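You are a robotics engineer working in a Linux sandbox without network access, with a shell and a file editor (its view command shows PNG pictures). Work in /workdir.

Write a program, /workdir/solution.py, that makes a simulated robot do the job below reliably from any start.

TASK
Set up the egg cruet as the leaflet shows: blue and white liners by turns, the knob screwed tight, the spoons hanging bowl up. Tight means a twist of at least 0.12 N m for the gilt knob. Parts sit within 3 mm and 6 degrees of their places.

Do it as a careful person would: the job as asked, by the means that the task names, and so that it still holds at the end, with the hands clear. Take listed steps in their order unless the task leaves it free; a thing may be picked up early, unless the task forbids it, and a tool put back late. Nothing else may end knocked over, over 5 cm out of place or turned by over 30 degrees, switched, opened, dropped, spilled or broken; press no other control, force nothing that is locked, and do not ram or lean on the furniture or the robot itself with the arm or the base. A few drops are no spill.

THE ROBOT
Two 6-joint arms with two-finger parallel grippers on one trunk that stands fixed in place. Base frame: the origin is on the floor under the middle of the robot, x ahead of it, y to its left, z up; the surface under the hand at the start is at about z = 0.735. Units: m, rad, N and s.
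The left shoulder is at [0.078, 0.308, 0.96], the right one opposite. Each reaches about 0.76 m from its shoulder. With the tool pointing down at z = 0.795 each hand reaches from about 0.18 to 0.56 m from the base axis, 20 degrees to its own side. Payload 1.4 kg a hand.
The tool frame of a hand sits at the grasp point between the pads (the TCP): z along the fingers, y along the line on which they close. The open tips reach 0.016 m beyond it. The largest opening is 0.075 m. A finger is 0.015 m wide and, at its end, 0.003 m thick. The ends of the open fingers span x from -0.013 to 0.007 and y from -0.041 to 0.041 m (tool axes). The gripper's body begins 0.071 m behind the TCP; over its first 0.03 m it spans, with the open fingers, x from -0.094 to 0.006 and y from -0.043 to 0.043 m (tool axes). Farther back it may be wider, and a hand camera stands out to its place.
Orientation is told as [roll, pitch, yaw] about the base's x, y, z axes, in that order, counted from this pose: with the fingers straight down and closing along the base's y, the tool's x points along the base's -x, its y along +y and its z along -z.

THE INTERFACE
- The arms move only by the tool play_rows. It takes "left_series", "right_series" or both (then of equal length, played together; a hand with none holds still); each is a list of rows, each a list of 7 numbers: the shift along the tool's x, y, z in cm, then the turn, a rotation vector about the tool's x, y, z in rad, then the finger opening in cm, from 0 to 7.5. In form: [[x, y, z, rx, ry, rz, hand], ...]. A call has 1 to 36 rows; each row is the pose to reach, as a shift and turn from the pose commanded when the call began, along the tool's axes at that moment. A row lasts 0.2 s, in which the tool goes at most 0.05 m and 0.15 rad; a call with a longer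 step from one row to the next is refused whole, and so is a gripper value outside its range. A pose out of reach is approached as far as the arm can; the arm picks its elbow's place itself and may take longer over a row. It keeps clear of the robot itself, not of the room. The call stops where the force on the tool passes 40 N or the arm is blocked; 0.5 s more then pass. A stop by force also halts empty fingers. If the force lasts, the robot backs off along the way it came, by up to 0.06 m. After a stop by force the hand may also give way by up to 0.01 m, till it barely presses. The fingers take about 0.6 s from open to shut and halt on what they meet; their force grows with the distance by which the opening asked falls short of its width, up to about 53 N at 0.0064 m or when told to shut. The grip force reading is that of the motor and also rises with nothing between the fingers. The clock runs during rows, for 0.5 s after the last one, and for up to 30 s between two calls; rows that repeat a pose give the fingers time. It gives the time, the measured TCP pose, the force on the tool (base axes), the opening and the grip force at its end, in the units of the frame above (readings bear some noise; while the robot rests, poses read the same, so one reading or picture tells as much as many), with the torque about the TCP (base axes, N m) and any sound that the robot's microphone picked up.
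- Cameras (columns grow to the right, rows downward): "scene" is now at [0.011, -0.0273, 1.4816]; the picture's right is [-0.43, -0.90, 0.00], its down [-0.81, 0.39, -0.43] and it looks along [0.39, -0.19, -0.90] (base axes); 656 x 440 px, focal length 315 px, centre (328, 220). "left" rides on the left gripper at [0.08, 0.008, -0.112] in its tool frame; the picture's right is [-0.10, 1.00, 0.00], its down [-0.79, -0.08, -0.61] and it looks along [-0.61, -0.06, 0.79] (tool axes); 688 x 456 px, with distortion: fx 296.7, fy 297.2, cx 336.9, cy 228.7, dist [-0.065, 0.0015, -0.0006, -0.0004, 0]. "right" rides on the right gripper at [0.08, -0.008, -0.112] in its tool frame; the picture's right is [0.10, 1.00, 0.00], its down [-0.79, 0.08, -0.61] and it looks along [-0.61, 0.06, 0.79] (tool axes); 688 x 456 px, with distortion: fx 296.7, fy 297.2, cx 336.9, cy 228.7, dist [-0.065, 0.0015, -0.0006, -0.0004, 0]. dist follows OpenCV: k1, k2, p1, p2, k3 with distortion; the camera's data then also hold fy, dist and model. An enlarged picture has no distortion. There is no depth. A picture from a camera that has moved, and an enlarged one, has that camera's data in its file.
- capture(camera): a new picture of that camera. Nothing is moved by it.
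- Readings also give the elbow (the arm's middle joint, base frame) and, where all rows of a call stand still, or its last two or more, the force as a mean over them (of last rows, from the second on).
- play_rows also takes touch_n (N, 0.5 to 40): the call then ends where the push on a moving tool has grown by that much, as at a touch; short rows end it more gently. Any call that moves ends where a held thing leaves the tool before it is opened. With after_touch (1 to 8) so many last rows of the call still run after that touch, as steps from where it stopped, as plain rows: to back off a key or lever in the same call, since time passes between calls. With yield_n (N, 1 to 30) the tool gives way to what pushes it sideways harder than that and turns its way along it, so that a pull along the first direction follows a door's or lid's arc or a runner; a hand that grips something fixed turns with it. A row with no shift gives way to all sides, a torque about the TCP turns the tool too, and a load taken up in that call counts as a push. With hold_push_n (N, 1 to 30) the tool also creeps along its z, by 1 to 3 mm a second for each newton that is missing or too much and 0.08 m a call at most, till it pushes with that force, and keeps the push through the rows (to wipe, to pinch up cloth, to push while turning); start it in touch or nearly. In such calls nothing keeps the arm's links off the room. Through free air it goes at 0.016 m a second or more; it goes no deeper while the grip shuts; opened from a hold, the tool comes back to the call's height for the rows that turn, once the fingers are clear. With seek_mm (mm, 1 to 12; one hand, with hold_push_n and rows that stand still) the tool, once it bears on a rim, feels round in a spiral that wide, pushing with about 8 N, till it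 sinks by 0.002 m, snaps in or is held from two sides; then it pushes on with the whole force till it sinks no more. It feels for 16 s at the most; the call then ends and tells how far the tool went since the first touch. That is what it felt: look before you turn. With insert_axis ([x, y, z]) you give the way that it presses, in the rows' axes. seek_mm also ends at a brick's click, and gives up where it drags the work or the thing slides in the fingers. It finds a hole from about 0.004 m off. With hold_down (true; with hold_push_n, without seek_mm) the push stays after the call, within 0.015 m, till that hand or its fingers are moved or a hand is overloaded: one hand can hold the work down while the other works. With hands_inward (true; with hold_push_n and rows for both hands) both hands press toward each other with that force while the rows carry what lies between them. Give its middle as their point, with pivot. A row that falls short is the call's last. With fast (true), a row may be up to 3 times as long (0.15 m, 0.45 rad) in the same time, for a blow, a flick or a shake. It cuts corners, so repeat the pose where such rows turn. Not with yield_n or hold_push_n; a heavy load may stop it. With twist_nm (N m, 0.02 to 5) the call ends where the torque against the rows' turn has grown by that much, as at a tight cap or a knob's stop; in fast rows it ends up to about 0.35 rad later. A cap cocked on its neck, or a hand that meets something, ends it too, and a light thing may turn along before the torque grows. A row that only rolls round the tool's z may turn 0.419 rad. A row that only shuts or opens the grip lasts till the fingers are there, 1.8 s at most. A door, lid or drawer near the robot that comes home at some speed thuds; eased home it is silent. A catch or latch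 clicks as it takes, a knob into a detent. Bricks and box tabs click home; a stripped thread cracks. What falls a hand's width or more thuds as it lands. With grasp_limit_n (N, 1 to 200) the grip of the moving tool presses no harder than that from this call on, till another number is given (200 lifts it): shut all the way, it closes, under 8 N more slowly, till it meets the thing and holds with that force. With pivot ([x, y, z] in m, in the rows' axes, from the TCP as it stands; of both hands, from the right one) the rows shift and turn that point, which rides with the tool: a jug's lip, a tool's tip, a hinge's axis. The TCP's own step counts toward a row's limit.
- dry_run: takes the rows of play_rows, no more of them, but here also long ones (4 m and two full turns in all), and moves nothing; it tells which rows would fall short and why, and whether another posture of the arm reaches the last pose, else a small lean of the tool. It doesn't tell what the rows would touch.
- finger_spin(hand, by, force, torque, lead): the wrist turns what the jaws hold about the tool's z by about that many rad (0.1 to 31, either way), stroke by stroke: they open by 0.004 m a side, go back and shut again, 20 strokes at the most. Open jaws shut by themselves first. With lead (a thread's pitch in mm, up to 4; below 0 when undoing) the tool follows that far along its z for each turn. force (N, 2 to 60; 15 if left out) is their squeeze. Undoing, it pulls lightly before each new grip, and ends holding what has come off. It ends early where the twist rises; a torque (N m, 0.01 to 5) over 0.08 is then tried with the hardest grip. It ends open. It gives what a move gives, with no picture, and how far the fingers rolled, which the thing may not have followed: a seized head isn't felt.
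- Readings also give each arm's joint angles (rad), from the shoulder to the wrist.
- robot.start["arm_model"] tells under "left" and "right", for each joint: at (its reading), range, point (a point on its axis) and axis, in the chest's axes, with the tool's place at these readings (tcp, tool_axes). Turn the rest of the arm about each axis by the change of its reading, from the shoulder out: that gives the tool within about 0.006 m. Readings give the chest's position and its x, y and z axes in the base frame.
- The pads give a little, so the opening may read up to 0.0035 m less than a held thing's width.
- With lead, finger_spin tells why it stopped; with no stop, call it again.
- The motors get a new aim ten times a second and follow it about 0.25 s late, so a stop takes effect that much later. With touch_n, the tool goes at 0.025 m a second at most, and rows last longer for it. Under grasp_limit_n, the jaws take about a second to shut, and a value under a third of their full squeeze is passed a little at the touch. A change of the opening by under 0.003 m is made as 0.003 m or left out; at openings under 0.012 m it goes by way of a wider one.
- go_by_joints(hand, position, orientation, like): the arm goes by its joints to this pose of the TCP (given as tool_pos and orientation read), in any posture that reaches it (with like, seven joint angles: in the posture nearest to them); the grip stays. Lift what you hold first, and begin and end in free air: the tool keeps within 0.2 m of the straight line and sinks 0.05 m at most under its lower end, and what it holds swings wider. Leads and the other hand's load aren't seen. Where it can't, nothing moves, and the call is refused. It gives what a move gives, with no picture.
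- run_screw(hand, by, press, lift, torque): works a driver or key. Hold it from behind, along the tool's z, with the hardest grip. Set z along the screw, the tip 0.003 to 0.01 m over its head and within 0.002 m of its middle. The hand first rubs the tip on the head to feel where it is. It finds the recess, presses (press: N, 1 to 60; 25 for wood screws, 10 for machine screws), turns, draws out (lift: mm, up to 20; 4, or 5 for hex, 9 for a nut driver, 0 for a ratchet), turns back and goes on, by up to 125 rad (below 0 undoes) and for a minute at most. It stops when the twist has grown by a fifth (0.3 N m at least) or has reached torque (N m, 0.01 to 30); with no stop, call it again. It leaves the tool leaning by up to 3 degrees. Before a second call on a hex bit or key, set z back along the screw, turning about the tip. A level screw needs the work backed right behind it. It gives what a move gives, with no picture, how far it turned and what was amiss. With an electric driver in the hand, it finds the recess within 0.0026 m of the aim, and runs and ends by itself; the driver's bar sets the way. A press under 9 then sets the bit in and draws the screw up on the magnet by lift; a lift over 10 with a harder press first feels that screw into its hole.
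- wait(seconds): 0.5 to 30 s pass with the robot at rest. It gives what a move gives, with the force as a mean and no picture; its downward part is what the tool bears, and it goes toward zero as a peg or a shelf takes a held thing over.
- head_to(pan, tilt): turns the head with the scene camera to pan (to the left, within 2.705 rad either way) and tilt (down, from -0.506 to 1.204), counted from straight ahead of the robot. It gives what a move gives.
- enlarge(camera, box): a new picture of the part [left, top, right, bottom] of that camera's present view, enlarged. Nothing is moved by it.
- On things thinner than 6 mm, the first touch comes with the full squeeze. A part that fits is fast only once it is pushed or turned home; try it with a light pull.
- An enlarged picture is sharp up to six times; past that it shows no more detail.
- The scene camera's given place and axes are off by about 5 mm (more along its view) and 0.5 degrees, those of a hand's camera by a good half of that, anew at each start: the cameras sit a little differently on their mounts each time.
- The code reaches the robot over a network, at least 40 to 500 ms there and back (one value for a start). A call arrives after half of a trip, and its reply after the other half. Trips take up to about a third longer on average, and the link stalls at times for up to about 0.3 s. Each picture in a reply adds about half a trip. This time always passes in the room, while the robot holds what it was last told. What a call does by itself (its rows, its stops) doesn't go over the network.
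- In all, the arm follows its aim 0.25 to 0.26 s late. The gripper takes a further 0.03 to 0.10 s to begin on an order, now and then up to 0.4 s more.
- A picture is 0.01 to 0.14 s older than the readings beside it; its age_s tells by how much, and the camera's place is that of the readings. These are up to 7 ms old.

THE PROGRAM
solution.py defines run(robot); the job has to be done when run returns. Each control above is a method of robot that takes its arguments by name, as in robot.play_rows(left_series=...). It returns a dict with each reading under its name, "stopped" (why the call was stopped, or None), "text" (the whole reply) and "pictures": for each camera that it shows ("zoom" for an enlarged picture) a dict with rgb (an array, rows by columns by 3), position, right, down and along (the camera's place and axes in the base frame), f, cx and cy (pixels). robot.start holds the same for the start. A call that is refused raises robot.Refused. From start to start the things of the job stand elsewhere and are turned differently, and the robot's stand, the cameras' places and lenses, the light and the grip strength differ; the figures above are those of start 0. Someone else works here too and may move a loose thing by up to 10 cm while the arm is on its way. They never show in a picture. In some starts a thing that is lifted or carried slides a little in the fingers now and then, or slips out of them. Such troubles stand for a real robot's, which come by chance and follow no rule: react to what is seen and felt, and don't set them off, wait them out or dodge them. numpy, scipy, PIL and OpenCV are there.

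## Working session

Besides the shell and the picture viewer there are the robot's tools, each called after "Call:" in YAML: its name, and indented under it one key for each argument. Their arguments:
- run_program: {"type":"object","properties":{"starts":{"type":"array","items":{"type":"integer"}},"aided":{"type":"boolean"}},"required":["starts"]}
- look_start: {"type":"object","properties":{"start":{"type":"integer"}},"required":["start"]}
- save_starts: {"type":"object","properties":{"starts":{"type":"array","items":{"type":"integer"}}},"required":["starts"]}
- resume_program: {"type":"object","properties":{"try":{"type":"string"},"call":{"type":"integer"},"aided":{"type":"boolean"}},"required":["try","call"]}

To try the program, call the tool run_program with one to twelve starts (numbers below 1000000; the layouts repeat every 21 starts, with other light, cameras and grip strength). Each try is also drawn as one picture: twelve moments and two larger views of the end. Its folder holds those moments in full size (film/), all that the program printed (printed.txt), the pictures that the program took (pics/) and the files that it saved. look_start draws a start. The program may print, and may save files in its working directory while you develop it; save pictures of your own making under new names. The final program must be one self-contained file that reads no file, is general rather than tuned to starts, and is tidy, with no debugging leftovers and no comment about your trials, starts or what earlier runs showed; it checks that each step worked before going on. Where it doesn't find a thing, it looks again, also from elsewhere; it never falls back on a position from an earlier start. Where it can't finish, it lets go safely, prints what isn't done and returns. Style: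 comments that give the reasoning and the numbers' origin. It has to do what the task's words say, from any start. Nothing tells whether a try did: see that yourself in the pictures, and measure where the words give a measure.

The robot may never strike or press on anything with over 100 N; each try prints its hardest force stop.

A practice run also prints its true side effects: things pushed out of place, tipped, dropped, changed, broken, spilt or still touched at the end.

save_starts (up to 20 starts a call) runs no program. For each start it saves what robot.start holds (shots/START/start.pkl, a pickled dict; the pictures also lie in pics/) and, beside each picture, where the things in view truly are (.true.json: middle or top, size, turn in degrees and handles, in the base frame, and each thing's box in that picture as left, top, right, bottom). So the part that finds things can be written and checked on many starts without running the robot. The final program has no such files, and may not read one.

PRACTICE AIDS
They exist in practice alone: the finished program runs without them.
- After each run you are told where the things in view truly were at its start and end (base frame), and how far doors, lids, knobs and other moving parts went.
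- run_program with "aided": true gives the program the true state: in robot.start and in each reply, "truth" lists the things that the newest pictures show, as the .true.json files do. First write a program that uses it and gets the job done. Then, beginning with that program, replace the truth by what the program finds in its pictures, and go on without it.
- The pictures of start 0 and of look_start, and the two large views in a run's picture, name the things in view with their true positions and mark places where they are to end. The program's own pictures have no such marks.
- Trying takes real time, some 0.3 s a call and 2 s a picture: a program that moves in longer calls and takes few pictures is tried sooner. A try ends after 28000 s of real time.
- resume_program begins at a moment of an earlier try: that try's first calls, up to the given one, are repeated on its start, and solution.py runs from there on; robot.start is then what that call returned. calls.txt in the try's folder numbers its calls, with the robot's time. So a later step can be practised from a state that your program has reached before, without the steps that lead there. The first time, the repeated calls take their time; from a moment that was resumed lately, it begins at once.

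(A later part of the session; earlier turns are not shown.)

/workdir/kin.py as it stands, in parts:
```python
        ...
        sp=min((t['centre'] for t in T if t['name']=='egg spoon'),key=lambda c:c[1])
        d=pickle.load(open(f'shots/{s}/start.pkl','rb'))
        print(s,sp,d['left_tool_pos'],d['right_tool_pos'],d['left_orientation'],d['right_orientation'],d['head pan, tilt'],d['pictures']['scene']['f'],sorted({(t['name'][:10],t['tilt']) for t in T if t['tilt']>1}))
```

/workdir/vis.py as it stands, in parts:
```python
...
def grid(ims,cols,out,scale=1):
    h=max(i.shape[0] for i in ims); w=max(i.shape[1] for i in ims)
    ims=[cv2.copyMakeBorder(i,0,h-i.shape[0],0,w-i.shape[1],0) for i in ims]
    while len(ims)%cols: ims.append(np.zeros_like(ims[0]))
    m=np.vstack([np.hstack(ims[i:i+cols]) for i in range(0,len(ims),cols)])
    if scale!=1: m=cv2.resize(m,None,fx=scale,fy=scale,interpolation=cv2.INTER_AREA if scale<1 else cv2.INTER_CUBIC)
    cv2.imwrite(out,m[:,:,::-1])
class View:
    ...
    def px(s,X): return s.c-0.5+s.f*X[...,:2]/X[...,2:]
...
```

```bash
cd /workdir; ls; ls src runs; cat src/a_core.py; cat src/z_collect.py
```

```text
ba.pkl
ba.py
ba2.py
ba3.py
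base.py
gm.py
grid.py
kcal.py
kin.py
mont.py
pics
prof.py
runs
shots
solution.py
src
start0
tab.py
vis.py
runs:
002_start1
003_start4
004_start4
005_start4
006_start4
007_start4
008_start0
008_start1
008_start11
008_start12
008_start14
008_start16
008_start17
008_start19
008_start2
008_start3
008_start5
008_start7

src:
a_core.py
z_collect.py
import cv2
import numpy as np
from scipy.ndimage import map_coordinates, maximum_filter
from scipy.optimize import least_squares
from scipy.spatial.transform import Rotation

MM = 1e-3
DEG = np.pi / 180
UP = np.array([0.0, 0.0, 1.0])
FINGERS_DOWN = np.diag([-1.0, 1.0, -1.0])  # the tool's axes at orientation [0, 0, 0]


class Trouble(Exception):
    """A step did not work out; the text says what was seen or felt."""


# ---------------------------------------------------------------- poses (4 x 4 matrices)

def pose(position=(0, 0, 0), rotation=np.eye(3)):
    T = np.eye(4)
    T[:3, :3], T[:3, 3] = rotation, position
    return T


def turn(rotvec):
    return Rotation.from_rotvec(np.array(rotvec, float)).as_matrix()


def rotvec(R):
    return Rotation.from_matrix(np.array(R)).as_rotvec()


def inv(T):
    return np.linalg.inv(T)


def carry(T, points):
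    """The points of a frame, told in the frame that T is told in."""
    return np.asarray(points) @ T[:3, :3].T + T[:3, 3]


def shifted(T, shift):
    return pose(T[:3, 3] + shift, T[:3, :3])


def nudged(T, change):
    """T after a shift change[:3] and a turn change[3:] about its own origin, in outer axes."""
    return pose(T[:3, 3] + change[:3], turn(change[3:]) @ T[:3, :3])


def difference(A, B):
    """The change by which nudged(B, change) is A."""
    return np.r_[A[:3, 3] - B[:3, 3], rotvec(A[:3, :3] @ B[:3, :3].T)]


def tilt_of(T):
    return float(np.arccos(np.clip(T[2, 2], -1, 1)))


def yaw_of(T):
    return float(np.arctan2(T[1, 0], T[0, 0]))


def wrap(angle, period=2 * np.pi):
    return (angle + period / 2) % period - period / 2


def leaning(yaw, pitch):
    """Tool axes that close level, face along yaw and point that way by pitch."""
    return turn(yaw * UP) @ turn([0, -pitch, 0]) @ FINGERS_DOWN


def polar(radius, angle, z=0.0):
    return np.stack(np.broadcast_arrays(radius * np.cos(angle), radius * np.sin(angle), z), -1)


def flat(vector):
    return np.linalg.norm(np.asarray(vector)[..., :2], axis=-1)


# ---------------------------------------------------------------- the arm's kinematics

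class Chain:
    """One arm as robot.start["arm_model"] gives it. Works on many postures at once."""

    JOINTS = [0, 1, 3, 4, 5, 6]  # the third of the seven listed joints does not move

    def __init__(self, start, side):
        model = start["arm_model"][side]
        chest = pose(start["chest position"], np.array(start["chest axes"]).T)
        self.zero = np.array(model["at"])[self.JOINTS]
        self.low, self.high = np.array(model["range"])[self.JOINTS].T
        self.points = carry(chest, np.array(model["point"])[self.JOINTS])
        axes = np.array(model["axis"])[self.JOINTS] @ chest[:3, :3].T
        self.axes = axes / np.linalg.norm(axes, axis=1, keepdims=True)
        self.tool = chest @ pose(model["tcp"], turn(rotvec(np.array(model["tool_axes"]).T)))

    def forward(self, q):
        """Tool poses, and each joint's axis and a point on it."""
        q = np.atleast_2d(q)
        T = np.tile(np.eye(4), (len(q), 1, 1))
        axes, points = [], []
        for axis, point, angle in zip(self.axes, self.points, (q - self.zero).T):
            axes.append(T[:, :3, :3] @ axis)
            points.append(T[:, :3, :3] @ point + T[:, :3, 3])
            joint = np.tile(np.eye(4), (len(q), 1, 1))
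            joint[:, :3, :3] = turn(angle[:, None] * axis)
            joint[:, :3, 3] = point - joint[:, :3, :3] @ point
            T = T @ joint
        return T @ self.tool, np.stack(axes, 1), np.stack(points, 1)

    def inverse(self, goals, seed, spare=0.0, lever=0.2, rounds=40):
        """Damped least squares within the joints' ranges less `spare`. `lever` (m) weighs turns
        against shifts. Gives the angles and how far each goal is still missed (m)."""
        goals = np.reshape(goals, (-1, 4, 4))
        low, high = self.low + spare, self.high - spare
        q = np.clip(np.broadcast_to(seed, (len(goals), 6)), low, high)
        for _ in range(rounds):
            T, axes, points = self.forward(q)
            twist = rotvec(goals[:, :3, :3] @ T[:, :3, :3].transpose(0, 2, 1))
            miss = np.c_[goals[:, :3, 3] - T[:, :3, 3], lever * twist]
            if np.abs(miss).max() < 1e-5:
                break
            J = np.concatenate([np.cross(axes, T[:, None, :3, 3] - points), lever * axes], 2)
            free = np.ones_like(q)
            for _ in range(2):  # the second pass leaves out the joints that lie at a stop
                K = J * free[..., None]
                step = np.linalg.solve(K @ K.transpose(0, 2, 1) + 2e-3 * lever ** 2 * np.eye(6),
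                                       K @ miss[..., None])[..., 0]
                free = free * ~(((q <= low) & (step < 0)) | ((q >= high) & (step > 0)))
            step *= np.minimum(1, 0.4 / (np.abs(step).max(1, keepdims=True) + 1e-12))
            q = np.clip(q + step, low, high)
        return q, np.linalg.norm(miss, axis=1)

    def seed(self, goals):
        """Elbow-up postures to start the search from: the arm faces the goal, the wrist rolls."""
        goals = np.reshape(goals, (-1, 4, 4))
        offset = goals[:, :3, 3] - self.points[0]
        bearing = np.arctan2(offset[:, 1], offset[:, 0])
        facing = np.arctan2(-goals[:, 0, 1], goals[:, 1, 1])
        q = np.tile([0, 0.6, 1.5, 0.7, np.pi / 2, 0], (len(goals), 1))
        q[:, 0] = bearing * np.sign(self.axes[0, 2])
        q[:, 5] = wrap(facing - bearing) * np.sign(self.axes[5] @ self.tool[:3, 2]) * -1
        return q
import pickle
def run(robot):
    st=robot.start; series={}
    for side,s in (('left',1),('right',-1)):
        ch=Chain(st,side); q0=np.array(st[side+'_joint angles'])[ch.JOINTS]
        G=pose([0.12,s*0.53,0.97],leaning(s*1.3,0.1)); q1,e=ch.inverse(G,ch.seed(G)); print(q0,q1,e)
        T=ch.forward(q0+np.linspace(0,1,25)[:,None]*(q1[0]-q0))[0]; print('minz',T[:,2,3].min())
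        series[side+'_series']=[[*(inv(T[0])@t)[:3,3]*100,*rotvec((inv(T[0])@t)[:3,:3]),7.5] for t in T[1:]]
    r=robot.play_rows(**{k:[[float(x) for x in row] for row in v] for k,v in series.items()})
    r=robot.head_to(pan=0.0,tilt=1.05)
    r=robot.capture(camera='scene'); c=r['pictures']['scene']; log=[dict(pic=c,truth=r.get('truth'))]
    def box(P):
        d=np.array(P)-c['position']; z=d@c['along']; u=c['cx']+c['f']*(d@c['right'])/z; v=c['cy']+c['f']*(d@c['down'])/z
        return [int(max(0,u.min())),int(max(0,v.min())),int(min(656,u.max())),int(min(440,v.max()))]
    for y0,y1 in ((-0.62,0.48),(-0.62,-0.05),(-0.35,0.2),(-0.08,0.48)):
        r=robot.enlarge(camera='scene',box=box([[x,y,0.76] for x in(0.19,0.76) for y in(y0,y1)])); log.append(dict(pic=r['pictures']['zoom'],truth=r.get('truth')))
    pickle.dump(log,open('log.pkl','wb'))
```

```bash
cd /workdir; cat vis.py; cat grid.py; cat ba.py | head -150
```

```text
import numpy as np, cv2, pickle, json
from scipy.spatial.transform import Rotation as Rot
from scipy.optimize import least_squares
from scipy.ndimage import map_coordinates
np.set_printoptions(precision=4,suppress=True,linewidth=170)
R0=np.diag([-1.,1.,-1.])
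def rv(v): return Rot.from_rotvec(v).as_matrix()
def lg(R): return Rot.from_matrix(R).as_rotvec()
def rpy2R(o): return Rot.from_euler('xyz',o).as_matrix()@R0
def loadpic(f):
    d=json.load(open(f[:-4]+'.json')); d={k:(np.array(v) if isinstance(v,list) else v) for k,v in d.items()}; d['rgb']=cv2.imread(f)[:,:,::-1].copy(); return d
def grid(ims,cols,out,scale=1):
    h=max(i.shape[0] for i in ims); w=max(i.shape[1] for i in ims)
    ims=[cv2.copyMakeBorder(i,0,h-i.shape[0],0,w-i.shape[1],0) for i in ims]
    while len(ims)%cols: ims.append(np.zeros_like(ims[0]))
    m=np.vstack([np.hstack(ims[i:i+cols]) for i in range(0,len(ims),cols)])
    if scale!=1: m=cv2.resize(m,None,fx=scale,fy=scale,interpolation=cv2.INTER_AREA if scale<1 else cv2.INTER_CUBIC)
    cv2.imwrite(out,m[:,:,::-1])
class View:
    def __init__(s,pic):
        s.rgb=pic['rgb']; im=cv2.GaussianBlur(pic['rgb'].astype(np.float32),(0,0),0.8)
        s.f,s.c=pic['f'],np.array([pic['cx'],pic['cy']])
        M=np.c_[pic['right'],pic['down'],pic['along']]; u,_,vt=np.linalg.svd(M); s.R=u@vt; s.t=np.array(pic['position'])
        lum=im.mean(2); s.ch={'lum':np.log(lum+20),'gold':(im[...,0]+im[...,1]-2*im[...,2])/(im.sum(2)+45)}
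        s.h,s.w=lum.shape
    def px(s,X): return s.c-0.5+s.f*X[...,:2]/X[...,2:]
    def look(s,ch,P): return map_coordinates(s.ch[ch],[P[...,1],P[...,0]],order=1,mode='nearest')
    def edges(s,ch,P,N,rng,sign):
        d=np.arange(-rng-1,rng+1.01,0.5)
        v=s.look(ch,P[:,None]+d[None,:,None]*N[:,None]); g=v[:,2:]-v[:,:-2]; d=d[1:-1]
        g=np.abs(g) if sign==0 else g*sign
        k=np.argmax((g*np.exp(-0.5*(d/rng)**2))[:,1:-1],1)+1; i=np.arange(len(P))
        a,b,c=g[i,k-1],g[i,k],g[i,k+1]
        off=d[k]+0.5*np.clip(0.5*(a-c)/np.minimum(a-2*b+c,-1e-6),-1,1)
        ins=(P[:,0]>3)&(P[:,0]<s.w-4)&(P[:,1]>3)&(P[:,1]<s.h-4)
        return off,np.where(ins,b,0)
def circ(r,z,n=60,c=(0,0)):
    a=np.arange(n)*2*np.pi/n; return np.c_[c[0]+r*np.cos(a),c[1]+r*np.sin(a),np.full(n,z)]
def normals(P):
    t=np.roll(P,-1,0)-np.roll(P,1,0); n=np.c_[t[:,1],-t[:,0]]; n/=np.linalg.norm(n,axis=1)[:,None]+1e-9
    return n*np.sign(((P-P.mean(0))*n).sum())
import sys,cv2,numpy as np
out=sys.argv[1]; cols=int(sys.argv[2]); ims=[cv2.imread(f) for f in sys.argv[3:]]
h=max(i.shape[0] for i in ims); w=max(i.shape[1] for i in ims)
ims=[cv2.copyMakeBorder(i,0,h-i.shape[0],0,w-i.shape[1],0) for i in ims]
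for i,f in zip(ims,sys.argv[3:]): cv2.putText(i,f.split('/')[-1][:-4],(5,h-8),0,0.6,(0,255,255),2)
while len(ims)%cols: ims.append(np.zeros_like(ims[0]))
cv2.imwrite(out,np.vstack([np.hstack(ims[i:i+cols]) for i in range(0,len(ims),cols)]))
from vis import *
L=pickle.load(open('runs/005_start4/log.pkl','rb'))
V=[View(l['pic']) for l in L]
def blobs(v):
    m=(v.ch['gold']>0.2).astype(np.uint8); n,lab,st,ce=cv2.connectedComponentsWithStats(m)
    return np.array([ce[i] for i in range(1,n) if 8<st[i,4]<1500])
v=V[0]; B=blobs(v)
d=np.c_[(B-v.c+0.5)/v.f,np.ones(len(B))]@v.R.T; P=v.t+d*((0.765-v.t[2])/d[:,2])[:,None]
P=P[np.linalg.norm(P[:,:2]-[0.415,-0.205],axis=1)<0.1]; C=P.mean(0); print(P,C,np.linalg.norm(P-C,axis=1),np.degrees(np.arctan2(*(P-C)[:,1::-1].T))%60)
yaw=np.angle(np.exp(6j*np.arctan2(*(P-C)[:,1::-1].T)).sum())/6
Rs=rv([0,0,yaw]); ts=np.r_[C[:2],0.759]
dims=np.array([0.078,0.013,0.003,0.105,0.001])  # peg circle, peg top, peg radius, rim r, rim z
def pegs(D): return circ(D[0],0,6)
poses=[]
for v in V:
    R=v.R.T@Rs; t=v.R.T@(ts-v.t); X=(pegs(dims)+[0,0,0.006])@R.T+t; p=v.px(X); B=blobs(v)
    best=None
    for b in B:
        for q in p:
            if np.linalg.norm(b-q)>v.f*0.13: continue
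            e=np.linalg.norm((p+b-q)[:,None]-B[None],axis=2); sc=np.minimum(e.min(1),25).sum()
            if best is None or sc<best[0]: best=(sc,e.argmin(1),e.min(1)<25)
    k=best[2]; Bm=B[best[1]][k]
    f=lambda x:np.r_[(v.px((X[k]-t)@rv(x[:3]).T+t+x[3:])-Bm).ravel(),x[:3]/0.05,x[3:]/0.02]
    x=least_squares(f,np.zeros(6)).x; poses.append((rv(x[:3])@R,t+x[3:]))
def model(D):
    A=[circ(D[3],D[4],120)]
    for c in pegs(D): A.append(np.vstack([circ(D[2]-0.001,D[1],48,c),circ(D[2],D[1]-0.0015,48,c),circ(D[2],0.002,48,c)]))
    return A
def measure(v,R,t,D,rng):
    A=model(D); out=[]
    P=v.px(A[0]@R.T+t); N=normals(P); off,g=v.edges('lum',P,N,rng,-1)
    cam=-R.T@t; far=((A[0]-cam)[:,:2]*A[0][:,:2]).sum(1)>0.0
    k=np.where((g>0.08)&far)[0]; out.append((0,k,P[k]+off[k,None]*N[k],N[k],0.7))
    a=np.arange(24)*np.pi/12; N=np.c_[np.cos(a),np.sin(a)]
    for j in range(1,7):
        Q=v.px(A[j]@R.T+t); i=np.argmax(N@Q.T,1); off,g=v.edges('gold',Q[i],N,rng,-1)
        k=(g>0.03)&(i<96); out.append((j,i[k],Q[i][k]+off[k,None]*N[k],N[k],1))
    return out
def res(v,R,t,A,M): return np.concatenate([w*((v.px(A[j][i]@R.T+t)-Q)*N).sum(1) for j,i,Q,N,w in M])
for it,rng in enumerate([10,8,6,4,3,3,2,2,2,2]):
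    H=np.zeros((5,5)); gsum=np.zeros(5); tot=[]; parts=[]
    for n,v in enumerate(V):
        R,t=poses[n]; M=measure(v,R,t,dims,rng)
        f=lambda x:res(v,rv(x[:3])@R,t+x[3:6],model(dims+x[6:]),M)
        r=f(np.zeros(11)); J=np.array([(f(np.eye(11)[i]*1e-5)-r)/1e-5 for i in range(11)]).T
        w=1/(1+(r/(0.25*rng))**2); A_=J.T@(J*w[:,None]); b_=J.T@(w*r); tot.append(np.median(abs(r)))
        Pi=np.linalg.inv(A_[:6,:6]); H+=A_[6:,6:]-A_[6:,:6]@Pi@A_[:6,6:]; gsum+=b_[6:]-A_[6:,:6]@Pi@b_[:6]; parts.append((Pi,A_[:6,6:],b_[:6]))
    H[0,0]+=1e16; H[4,4]+=1e16; dD=-np.linalg.solve(H,gsum); dims=dims+dD
    for n,(Pi,Ax,b_) in enumerate(parts):
        x=-Pi@(b_+Ax@dD); poses[n]=(rv(x[:3])@poses[n][0],poses[n][1]+x[3:])
    print(rng,dims*1000,np.mean(tot),np.max(tot))
pickle.dump((poses,dims),open('ba.pkl','wb'))
ims=[]
for n in (0,4,30,40):
    v=V[n]; im=v.rgb.copy(); R,t=poses[n]
    for A in model(dims):
        for p in v.px(A@R.T+t)[::1 if len(A)==120 else 4]: im[int(np.clip(round(p[1]),0,v.h-1)),int(np.clip(round(p[0]),0,v.w-1))]=(255,0,0)
    ims.append(im)
grid(ims,2,'pics/a.png')
for n,v in enumerate(V):
    R,t=poses[n]; Rw=v.R@R; print(n,v.R@t+v.t,np.degrees(lg(Rw)))
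```

```bash
cd /workdir; cat > t1.py <<'E'
from vis import *
ims=[]
for s in (0,1,2,3,5,7):
    L=pickle.load(open(f'runs/008_start{s}/log.pkl','rb'))
    print(s,[ (l['pic']['rgb'].shape,round(l['pic']['f'])) for l in L])
    ims.append(L[1]['pic']['rgb'])
grid(ims,2,'pics/a.png')
L=pickle.load(open(f'runs/008_start0/log.pkl','rb'))
grid([L[0]['pic']['rgb']]+[l['pic']['rgb'] for l in L[2:]],2,'pics/b.png')
for t in L[0]['truth']: print(t)
print({k:v for k,v in L[0]['pic'].items() if k!='rgb'})
E
python t1.py
```

```text
0 [((440, 656, 3), 315), ((440, 656, 3), 425), ((440, 656, 3), 754), ((440, 656, 3), 754), ((440, 656, 3), 758)]
1 [((440, 656, 3), 265), ((440, 656, 3), 425), ((440, 656, 3), 758), ((440, 656, 3), 758), ((440, 656, 3), 758)]
2 [((440, 656, 3), 265), ((440, 656, 3), 425), ((440, 656, 3), 752), ((440, 656, 3), 752), ((440, 656, 3), 752)]
3 [((440, 656, 3), 248), ((440, 656, 3), 426), ((440, 656, 3), 759), ((440, 656, 3), 759), ((440, 656, 3), 754)]
5 [((440, 656, 3), 340), ((440, 656, 3), 426), ((440, 656, 3), 752), ((440, 656, 3), 752), ((440, 656, 3), 756)]
7 [((440, 656, 3), 277), ((440, 656, 3), 426), ((440, 656, 3), 753), ((440, 656, 3), 753), ((440, 656, 3), 753)]
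{'name': 'silver egg cup', 'centre': [0.579, 0.005, 0.756], 'size': [0.045, 0.045, 0.043], 'yaw': 98.0, 'tilt': 0, 'foot_top_z': [0.735, 0.778]}
{'name': 'blue china liner', 'centre': [0.391, -0.053, 0.76], 'size': [0.041, 0.041, 0.035], 'yaw': -50.0, 'tilt': 0, 'foot_top_z': [0.743, 0.778]}
{'name': 'silver egg cup', 'centre': [0.221, -0.368, 0.76], 'size': [0.045, 0.045, 0.043], 'yaw': 91.0, 'tilt': 14, 'foot_top_z': [0.734, 0.787]}
{'name': 'white china liner', 'centre': [0.439, 0.046, 0.76], 'size': [0.041, 0.041, 0.035], 'yaw': 31.0, 'tilt': 0, 'foot_top_z': [0.743, 0.778]}
{'name': 'silver egg cup', 'centre': [0.292, 0.008, 0.764], 'size': [0.045, 0.045, 0.043], 'yaw': 151.0, 'tilt': 0, 'foot_top_z': [0.743, 0.786]}
{'name': 'blue china liner', 'centre': [0.413, 0.122, 0.76], 'size': [0.041, 0.041, 0.035], 'yaw': -49.0, 'tilt': 0, 'foot_top_z': [0.743, 0.778]}
{'name': 'silver egg cup', 'centre': [0.316, -0.451, 0.764], 'size': [0.045, 0.045, 0.043], 'yaw': 89.0, 'tilt': 0, 'foot_top_z': [0.743, 0.786]}
{'name': 'white china liner', 'centre': [0.31, -0.351, 0.76], 'size': [0.041, 0.041, 0.035], 'yaw': -82.0, 'tilt': 0, 'foot_top_z': [0.743, 0.778]}
{'name': 'silver egg cup', 'centre': [0.277, 0.1, 0.764], 'size': [0.045, 0.045, 0.043], 'yaw': -38.0, 'tilt': 0, 'foot_top_z': [0.743, 0.786]}
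{'name': 'blue china liner', 'centre': [0.38, -0.465, 0.76], 'size': [0.041, 0.041, 0.035], 'yaw': -89.0, 'tilt': 0, 'foot_top_z': [0.743, 0.778]}
{'name': 'silver egg cup', 'centre': [0.25, -0.496, 0.764], 'size': [0.045, 0.045, 0.043], 'yaw': -165.0, 'tilt': 0, 'foot_top_z': [0.743, 0.786]}
{'name': 'white china liner', 'centre': [0.375, -0.537, 0.76], 'size': [0.041, 0.041, 0.035], 'yaw': -90.0, 'tilt': 0, 'foot_top_z': [0.743, 0.778]}
{'name': 'spoon ring', 'centre': [0.516, -0.397, 0.752], 'size': [0.1, 0.1, 0.019], 'yaw': -136.0, 'tilt': 0, 'foot_top_z': [0.743, 0.762]}
{'name': 'egg spoon', 'centre': [0.499, -0.093, 0.798], 'size': [0.022, 0.012, 0.111], 'yaw': -90.0, 'tilt': 1, 'foot_top_z': [0.743, 0.854]}
{'name': 'egg spoon', 'centre': [0.499, -0.043, 0.798], 'size': [0.022, 0.012, 0.111], 'yaw': -90.0, 'tilt': 1, 'foot_top_z': [0.743, 0.854]}
{'name': 'egg spoon', 'centre': [0.499, 0.007, 0.798], 'size': [0.022, 0.012, 0.111], 'yaw': -90.0, 'tilt': 1, 'foot_top_z': [0.743, 0.854]}
{'position': array([ 0.0223, -0.0001,  1.4863]), 'right': array([-0.0007, -1.    ,  0.    ]), 'down': array([-0.8673,  0.0006, -0.4978]), 'along': array([ 0.4978, -0.0003, -0.8673]), 'f': 315.2, 'cx': 328.0, 'cy': 220.0, 'age_s': 0.04}
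```

View /workdir/pics/a.png

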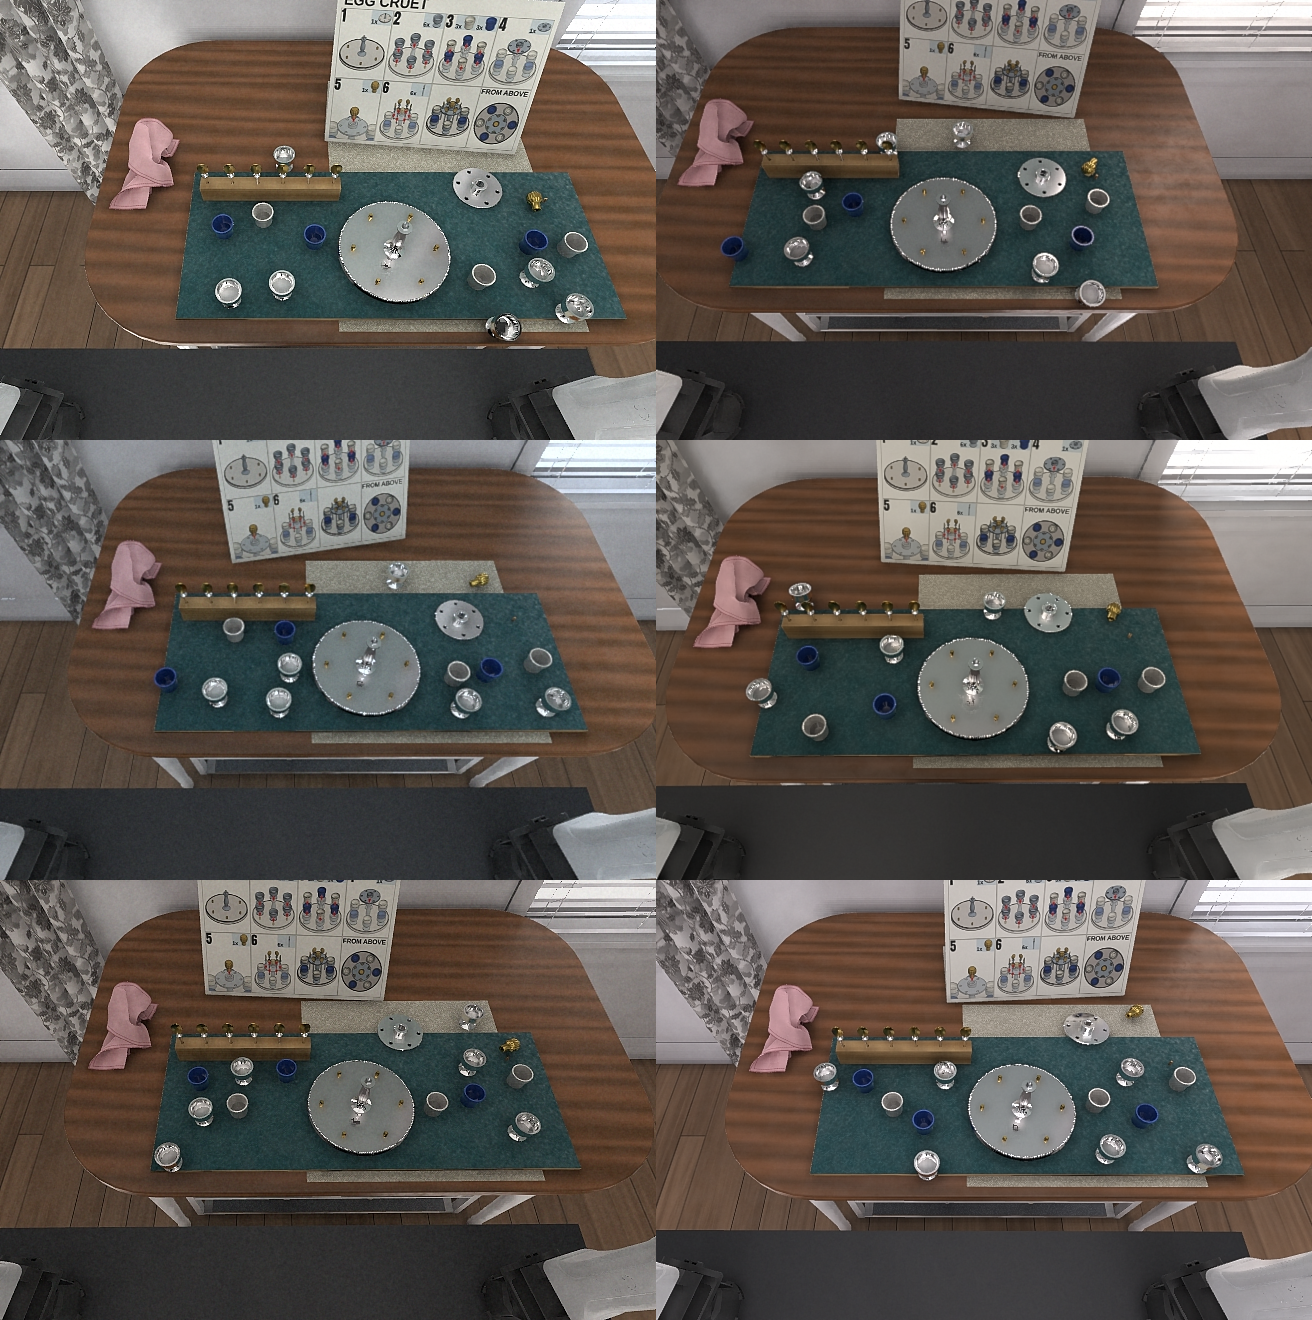

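View /workdir/pics/b.png

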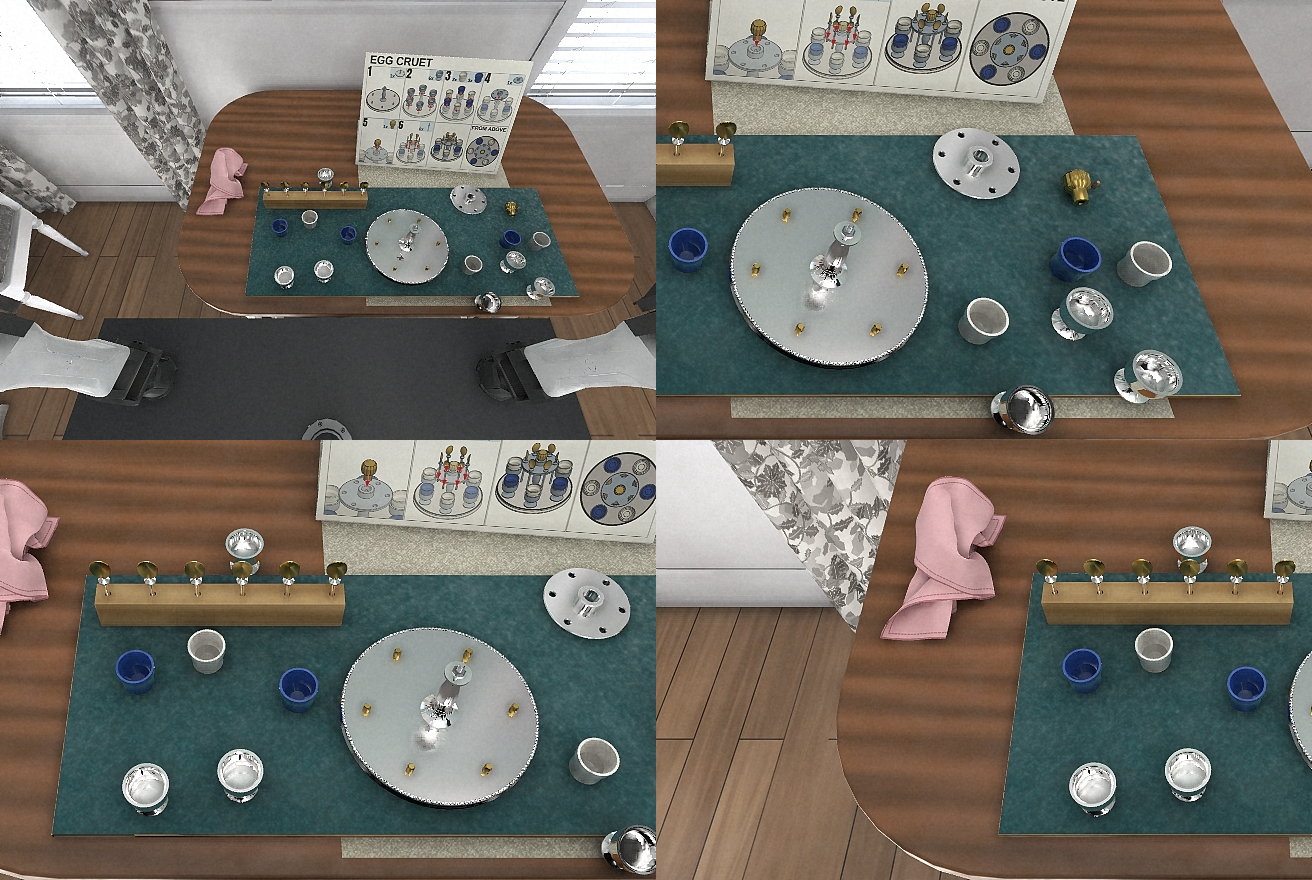

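```bash
cd /workdir; cat > t1.py <<'E'
from vis import *
ims=[]
for s in (0,1,2,3,5,7,11,12,14,16,17,19):
    L=pickle.load(open(f'runs/008_start{s}/log.pkl','rb'))
    v=View(L[2]['pic'])
    tr=L[0]['truth']; sp=min([t['centre'] for t in tr if t['name']=='egg spoon'],key=lambda c:c[1])
    P=np.array([sp[0]+0.02,sp[1]-0.40,0.75])
    p=v.px((P-v.t)@v.R); print(s,sp,p)
    im=cv2.getRectSubPix(v.rgb,(200,160),(float(p[0]),float(p[1])))
    im=cv2.resize(im,None,fx=2,fy=2,interpolation=cv2.INTER_CUBIC); cv2.putText(im,str(s),(5,20),0,0.7,(255,255,0),2)
    ims.append(im)
grid(ims,4,'pics/a.png')
E
python t1.py
```

```text
0 [0.499, -0.093, 0.798] [402.2196 157.385 ]
1 [0.549, 0.107, 0.798] [223.7683 122.4967]
2 [0.549, -0.043, 0.798] [349.0484 123.1013]
3 [0.499, 0.057, 0.798] [273.9701 157.0225]
5 [0.549, -0.043, 0.798] [349.0854 122.8091]
7 [0.549, -0.043, 0.798] [349.8988 122.8452]
11 [0.549, 0.007, 0.798] [308.1878 121.9444]
12 [0.449, -0.043, 0.798] [370.1939 193.0606]
14 [0.599, 0.007, 0.798] [298.5926  90.2885]
16 [0.549, -0.043, 0.798] [349.0412 121.518 ]
17 [0.499, 0.107, 0.798] [231.7395 156.9636]
19 [0.549, 0.107, 0.798] [224.5764 121.5339]
```

View /workdir/pics/a.png

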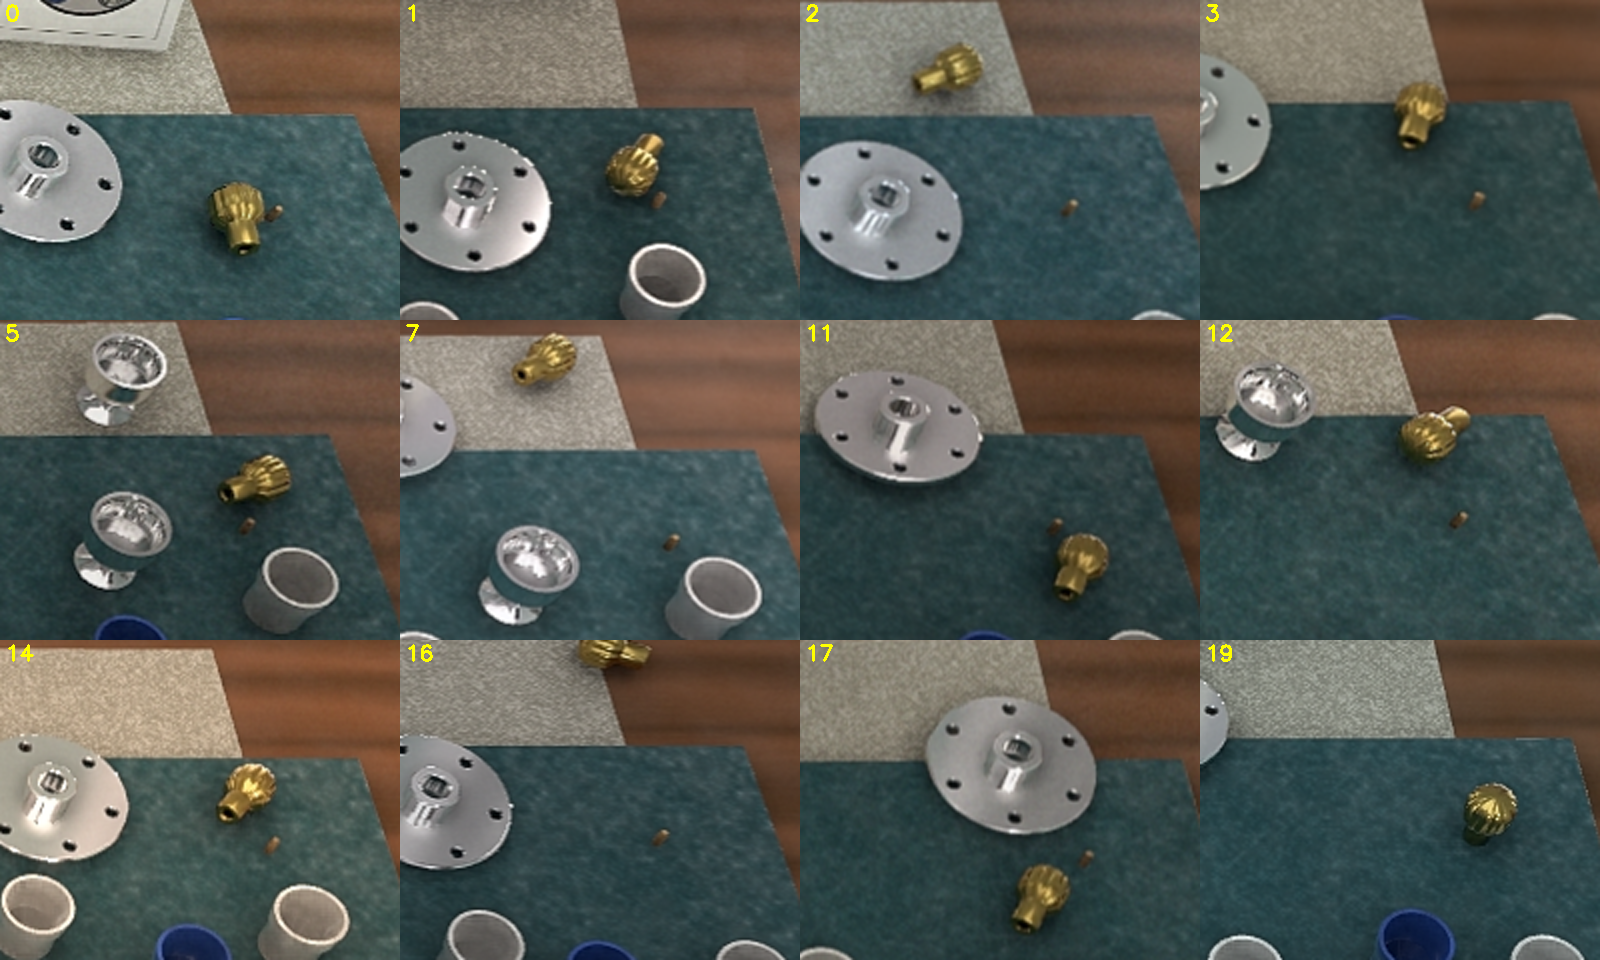

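```bash
cd /workdir; cat > t1.py <<'E'
from vis import *
import glob
ims=[]
for s in range(20):
    st=pickle.load(open(f'shots/{s}/start.pkl','rb'))
    tr=json.load(open(glob.glob(f'shots/{s}/pics/*scene.true.json')[0]))
    if s==0: print(type(tr), tr.keys() if isinstance(tr,dict) else len(tr))
    tr=tr if isinstance(tr,list) else tr[list(tr.keys())[-1]]
    names=[t['name'] for t in tr]
    row=[]
    sps=[t['centre'] for t in tr if t['name']=='egg spoon']
    for f in glob.glob(f'shots/{s}/pics/*.true.json'):
        t2=json.load(open(f)); t2=t2 if isinstance(t2,list) else t2[list(t2.keys())[-1]]
        for t in t2:
            if 'knob' in t['name']: print(s,f,t)
    sp=min(sps,key=lambda c:c[1]) if sps else [0.52,0,0]
    P=np.array([sp[0]+0.02,sp[1]-0.40,0.75])
    v=View(st['pictures']['scene'])
    p=v.px((P-v.t)@v.R)
    im=cv2.getRectSubPix(v.rgb,(80,64),(float(p[0]),float(p[1])))
    im=cv2.resize(im,None,fx=4,fy=4,interpolation=cv2.INTER_CUBIC); cv2.putText(im,str(s),(5,20),0,0.7,(255,255,0),2)
    ims.append(im)
grid(ims,5,'pics/a.png')
E
python t1.py
```

```text
<class 'dict'> dict_keys(['time_s', 'things'])
```

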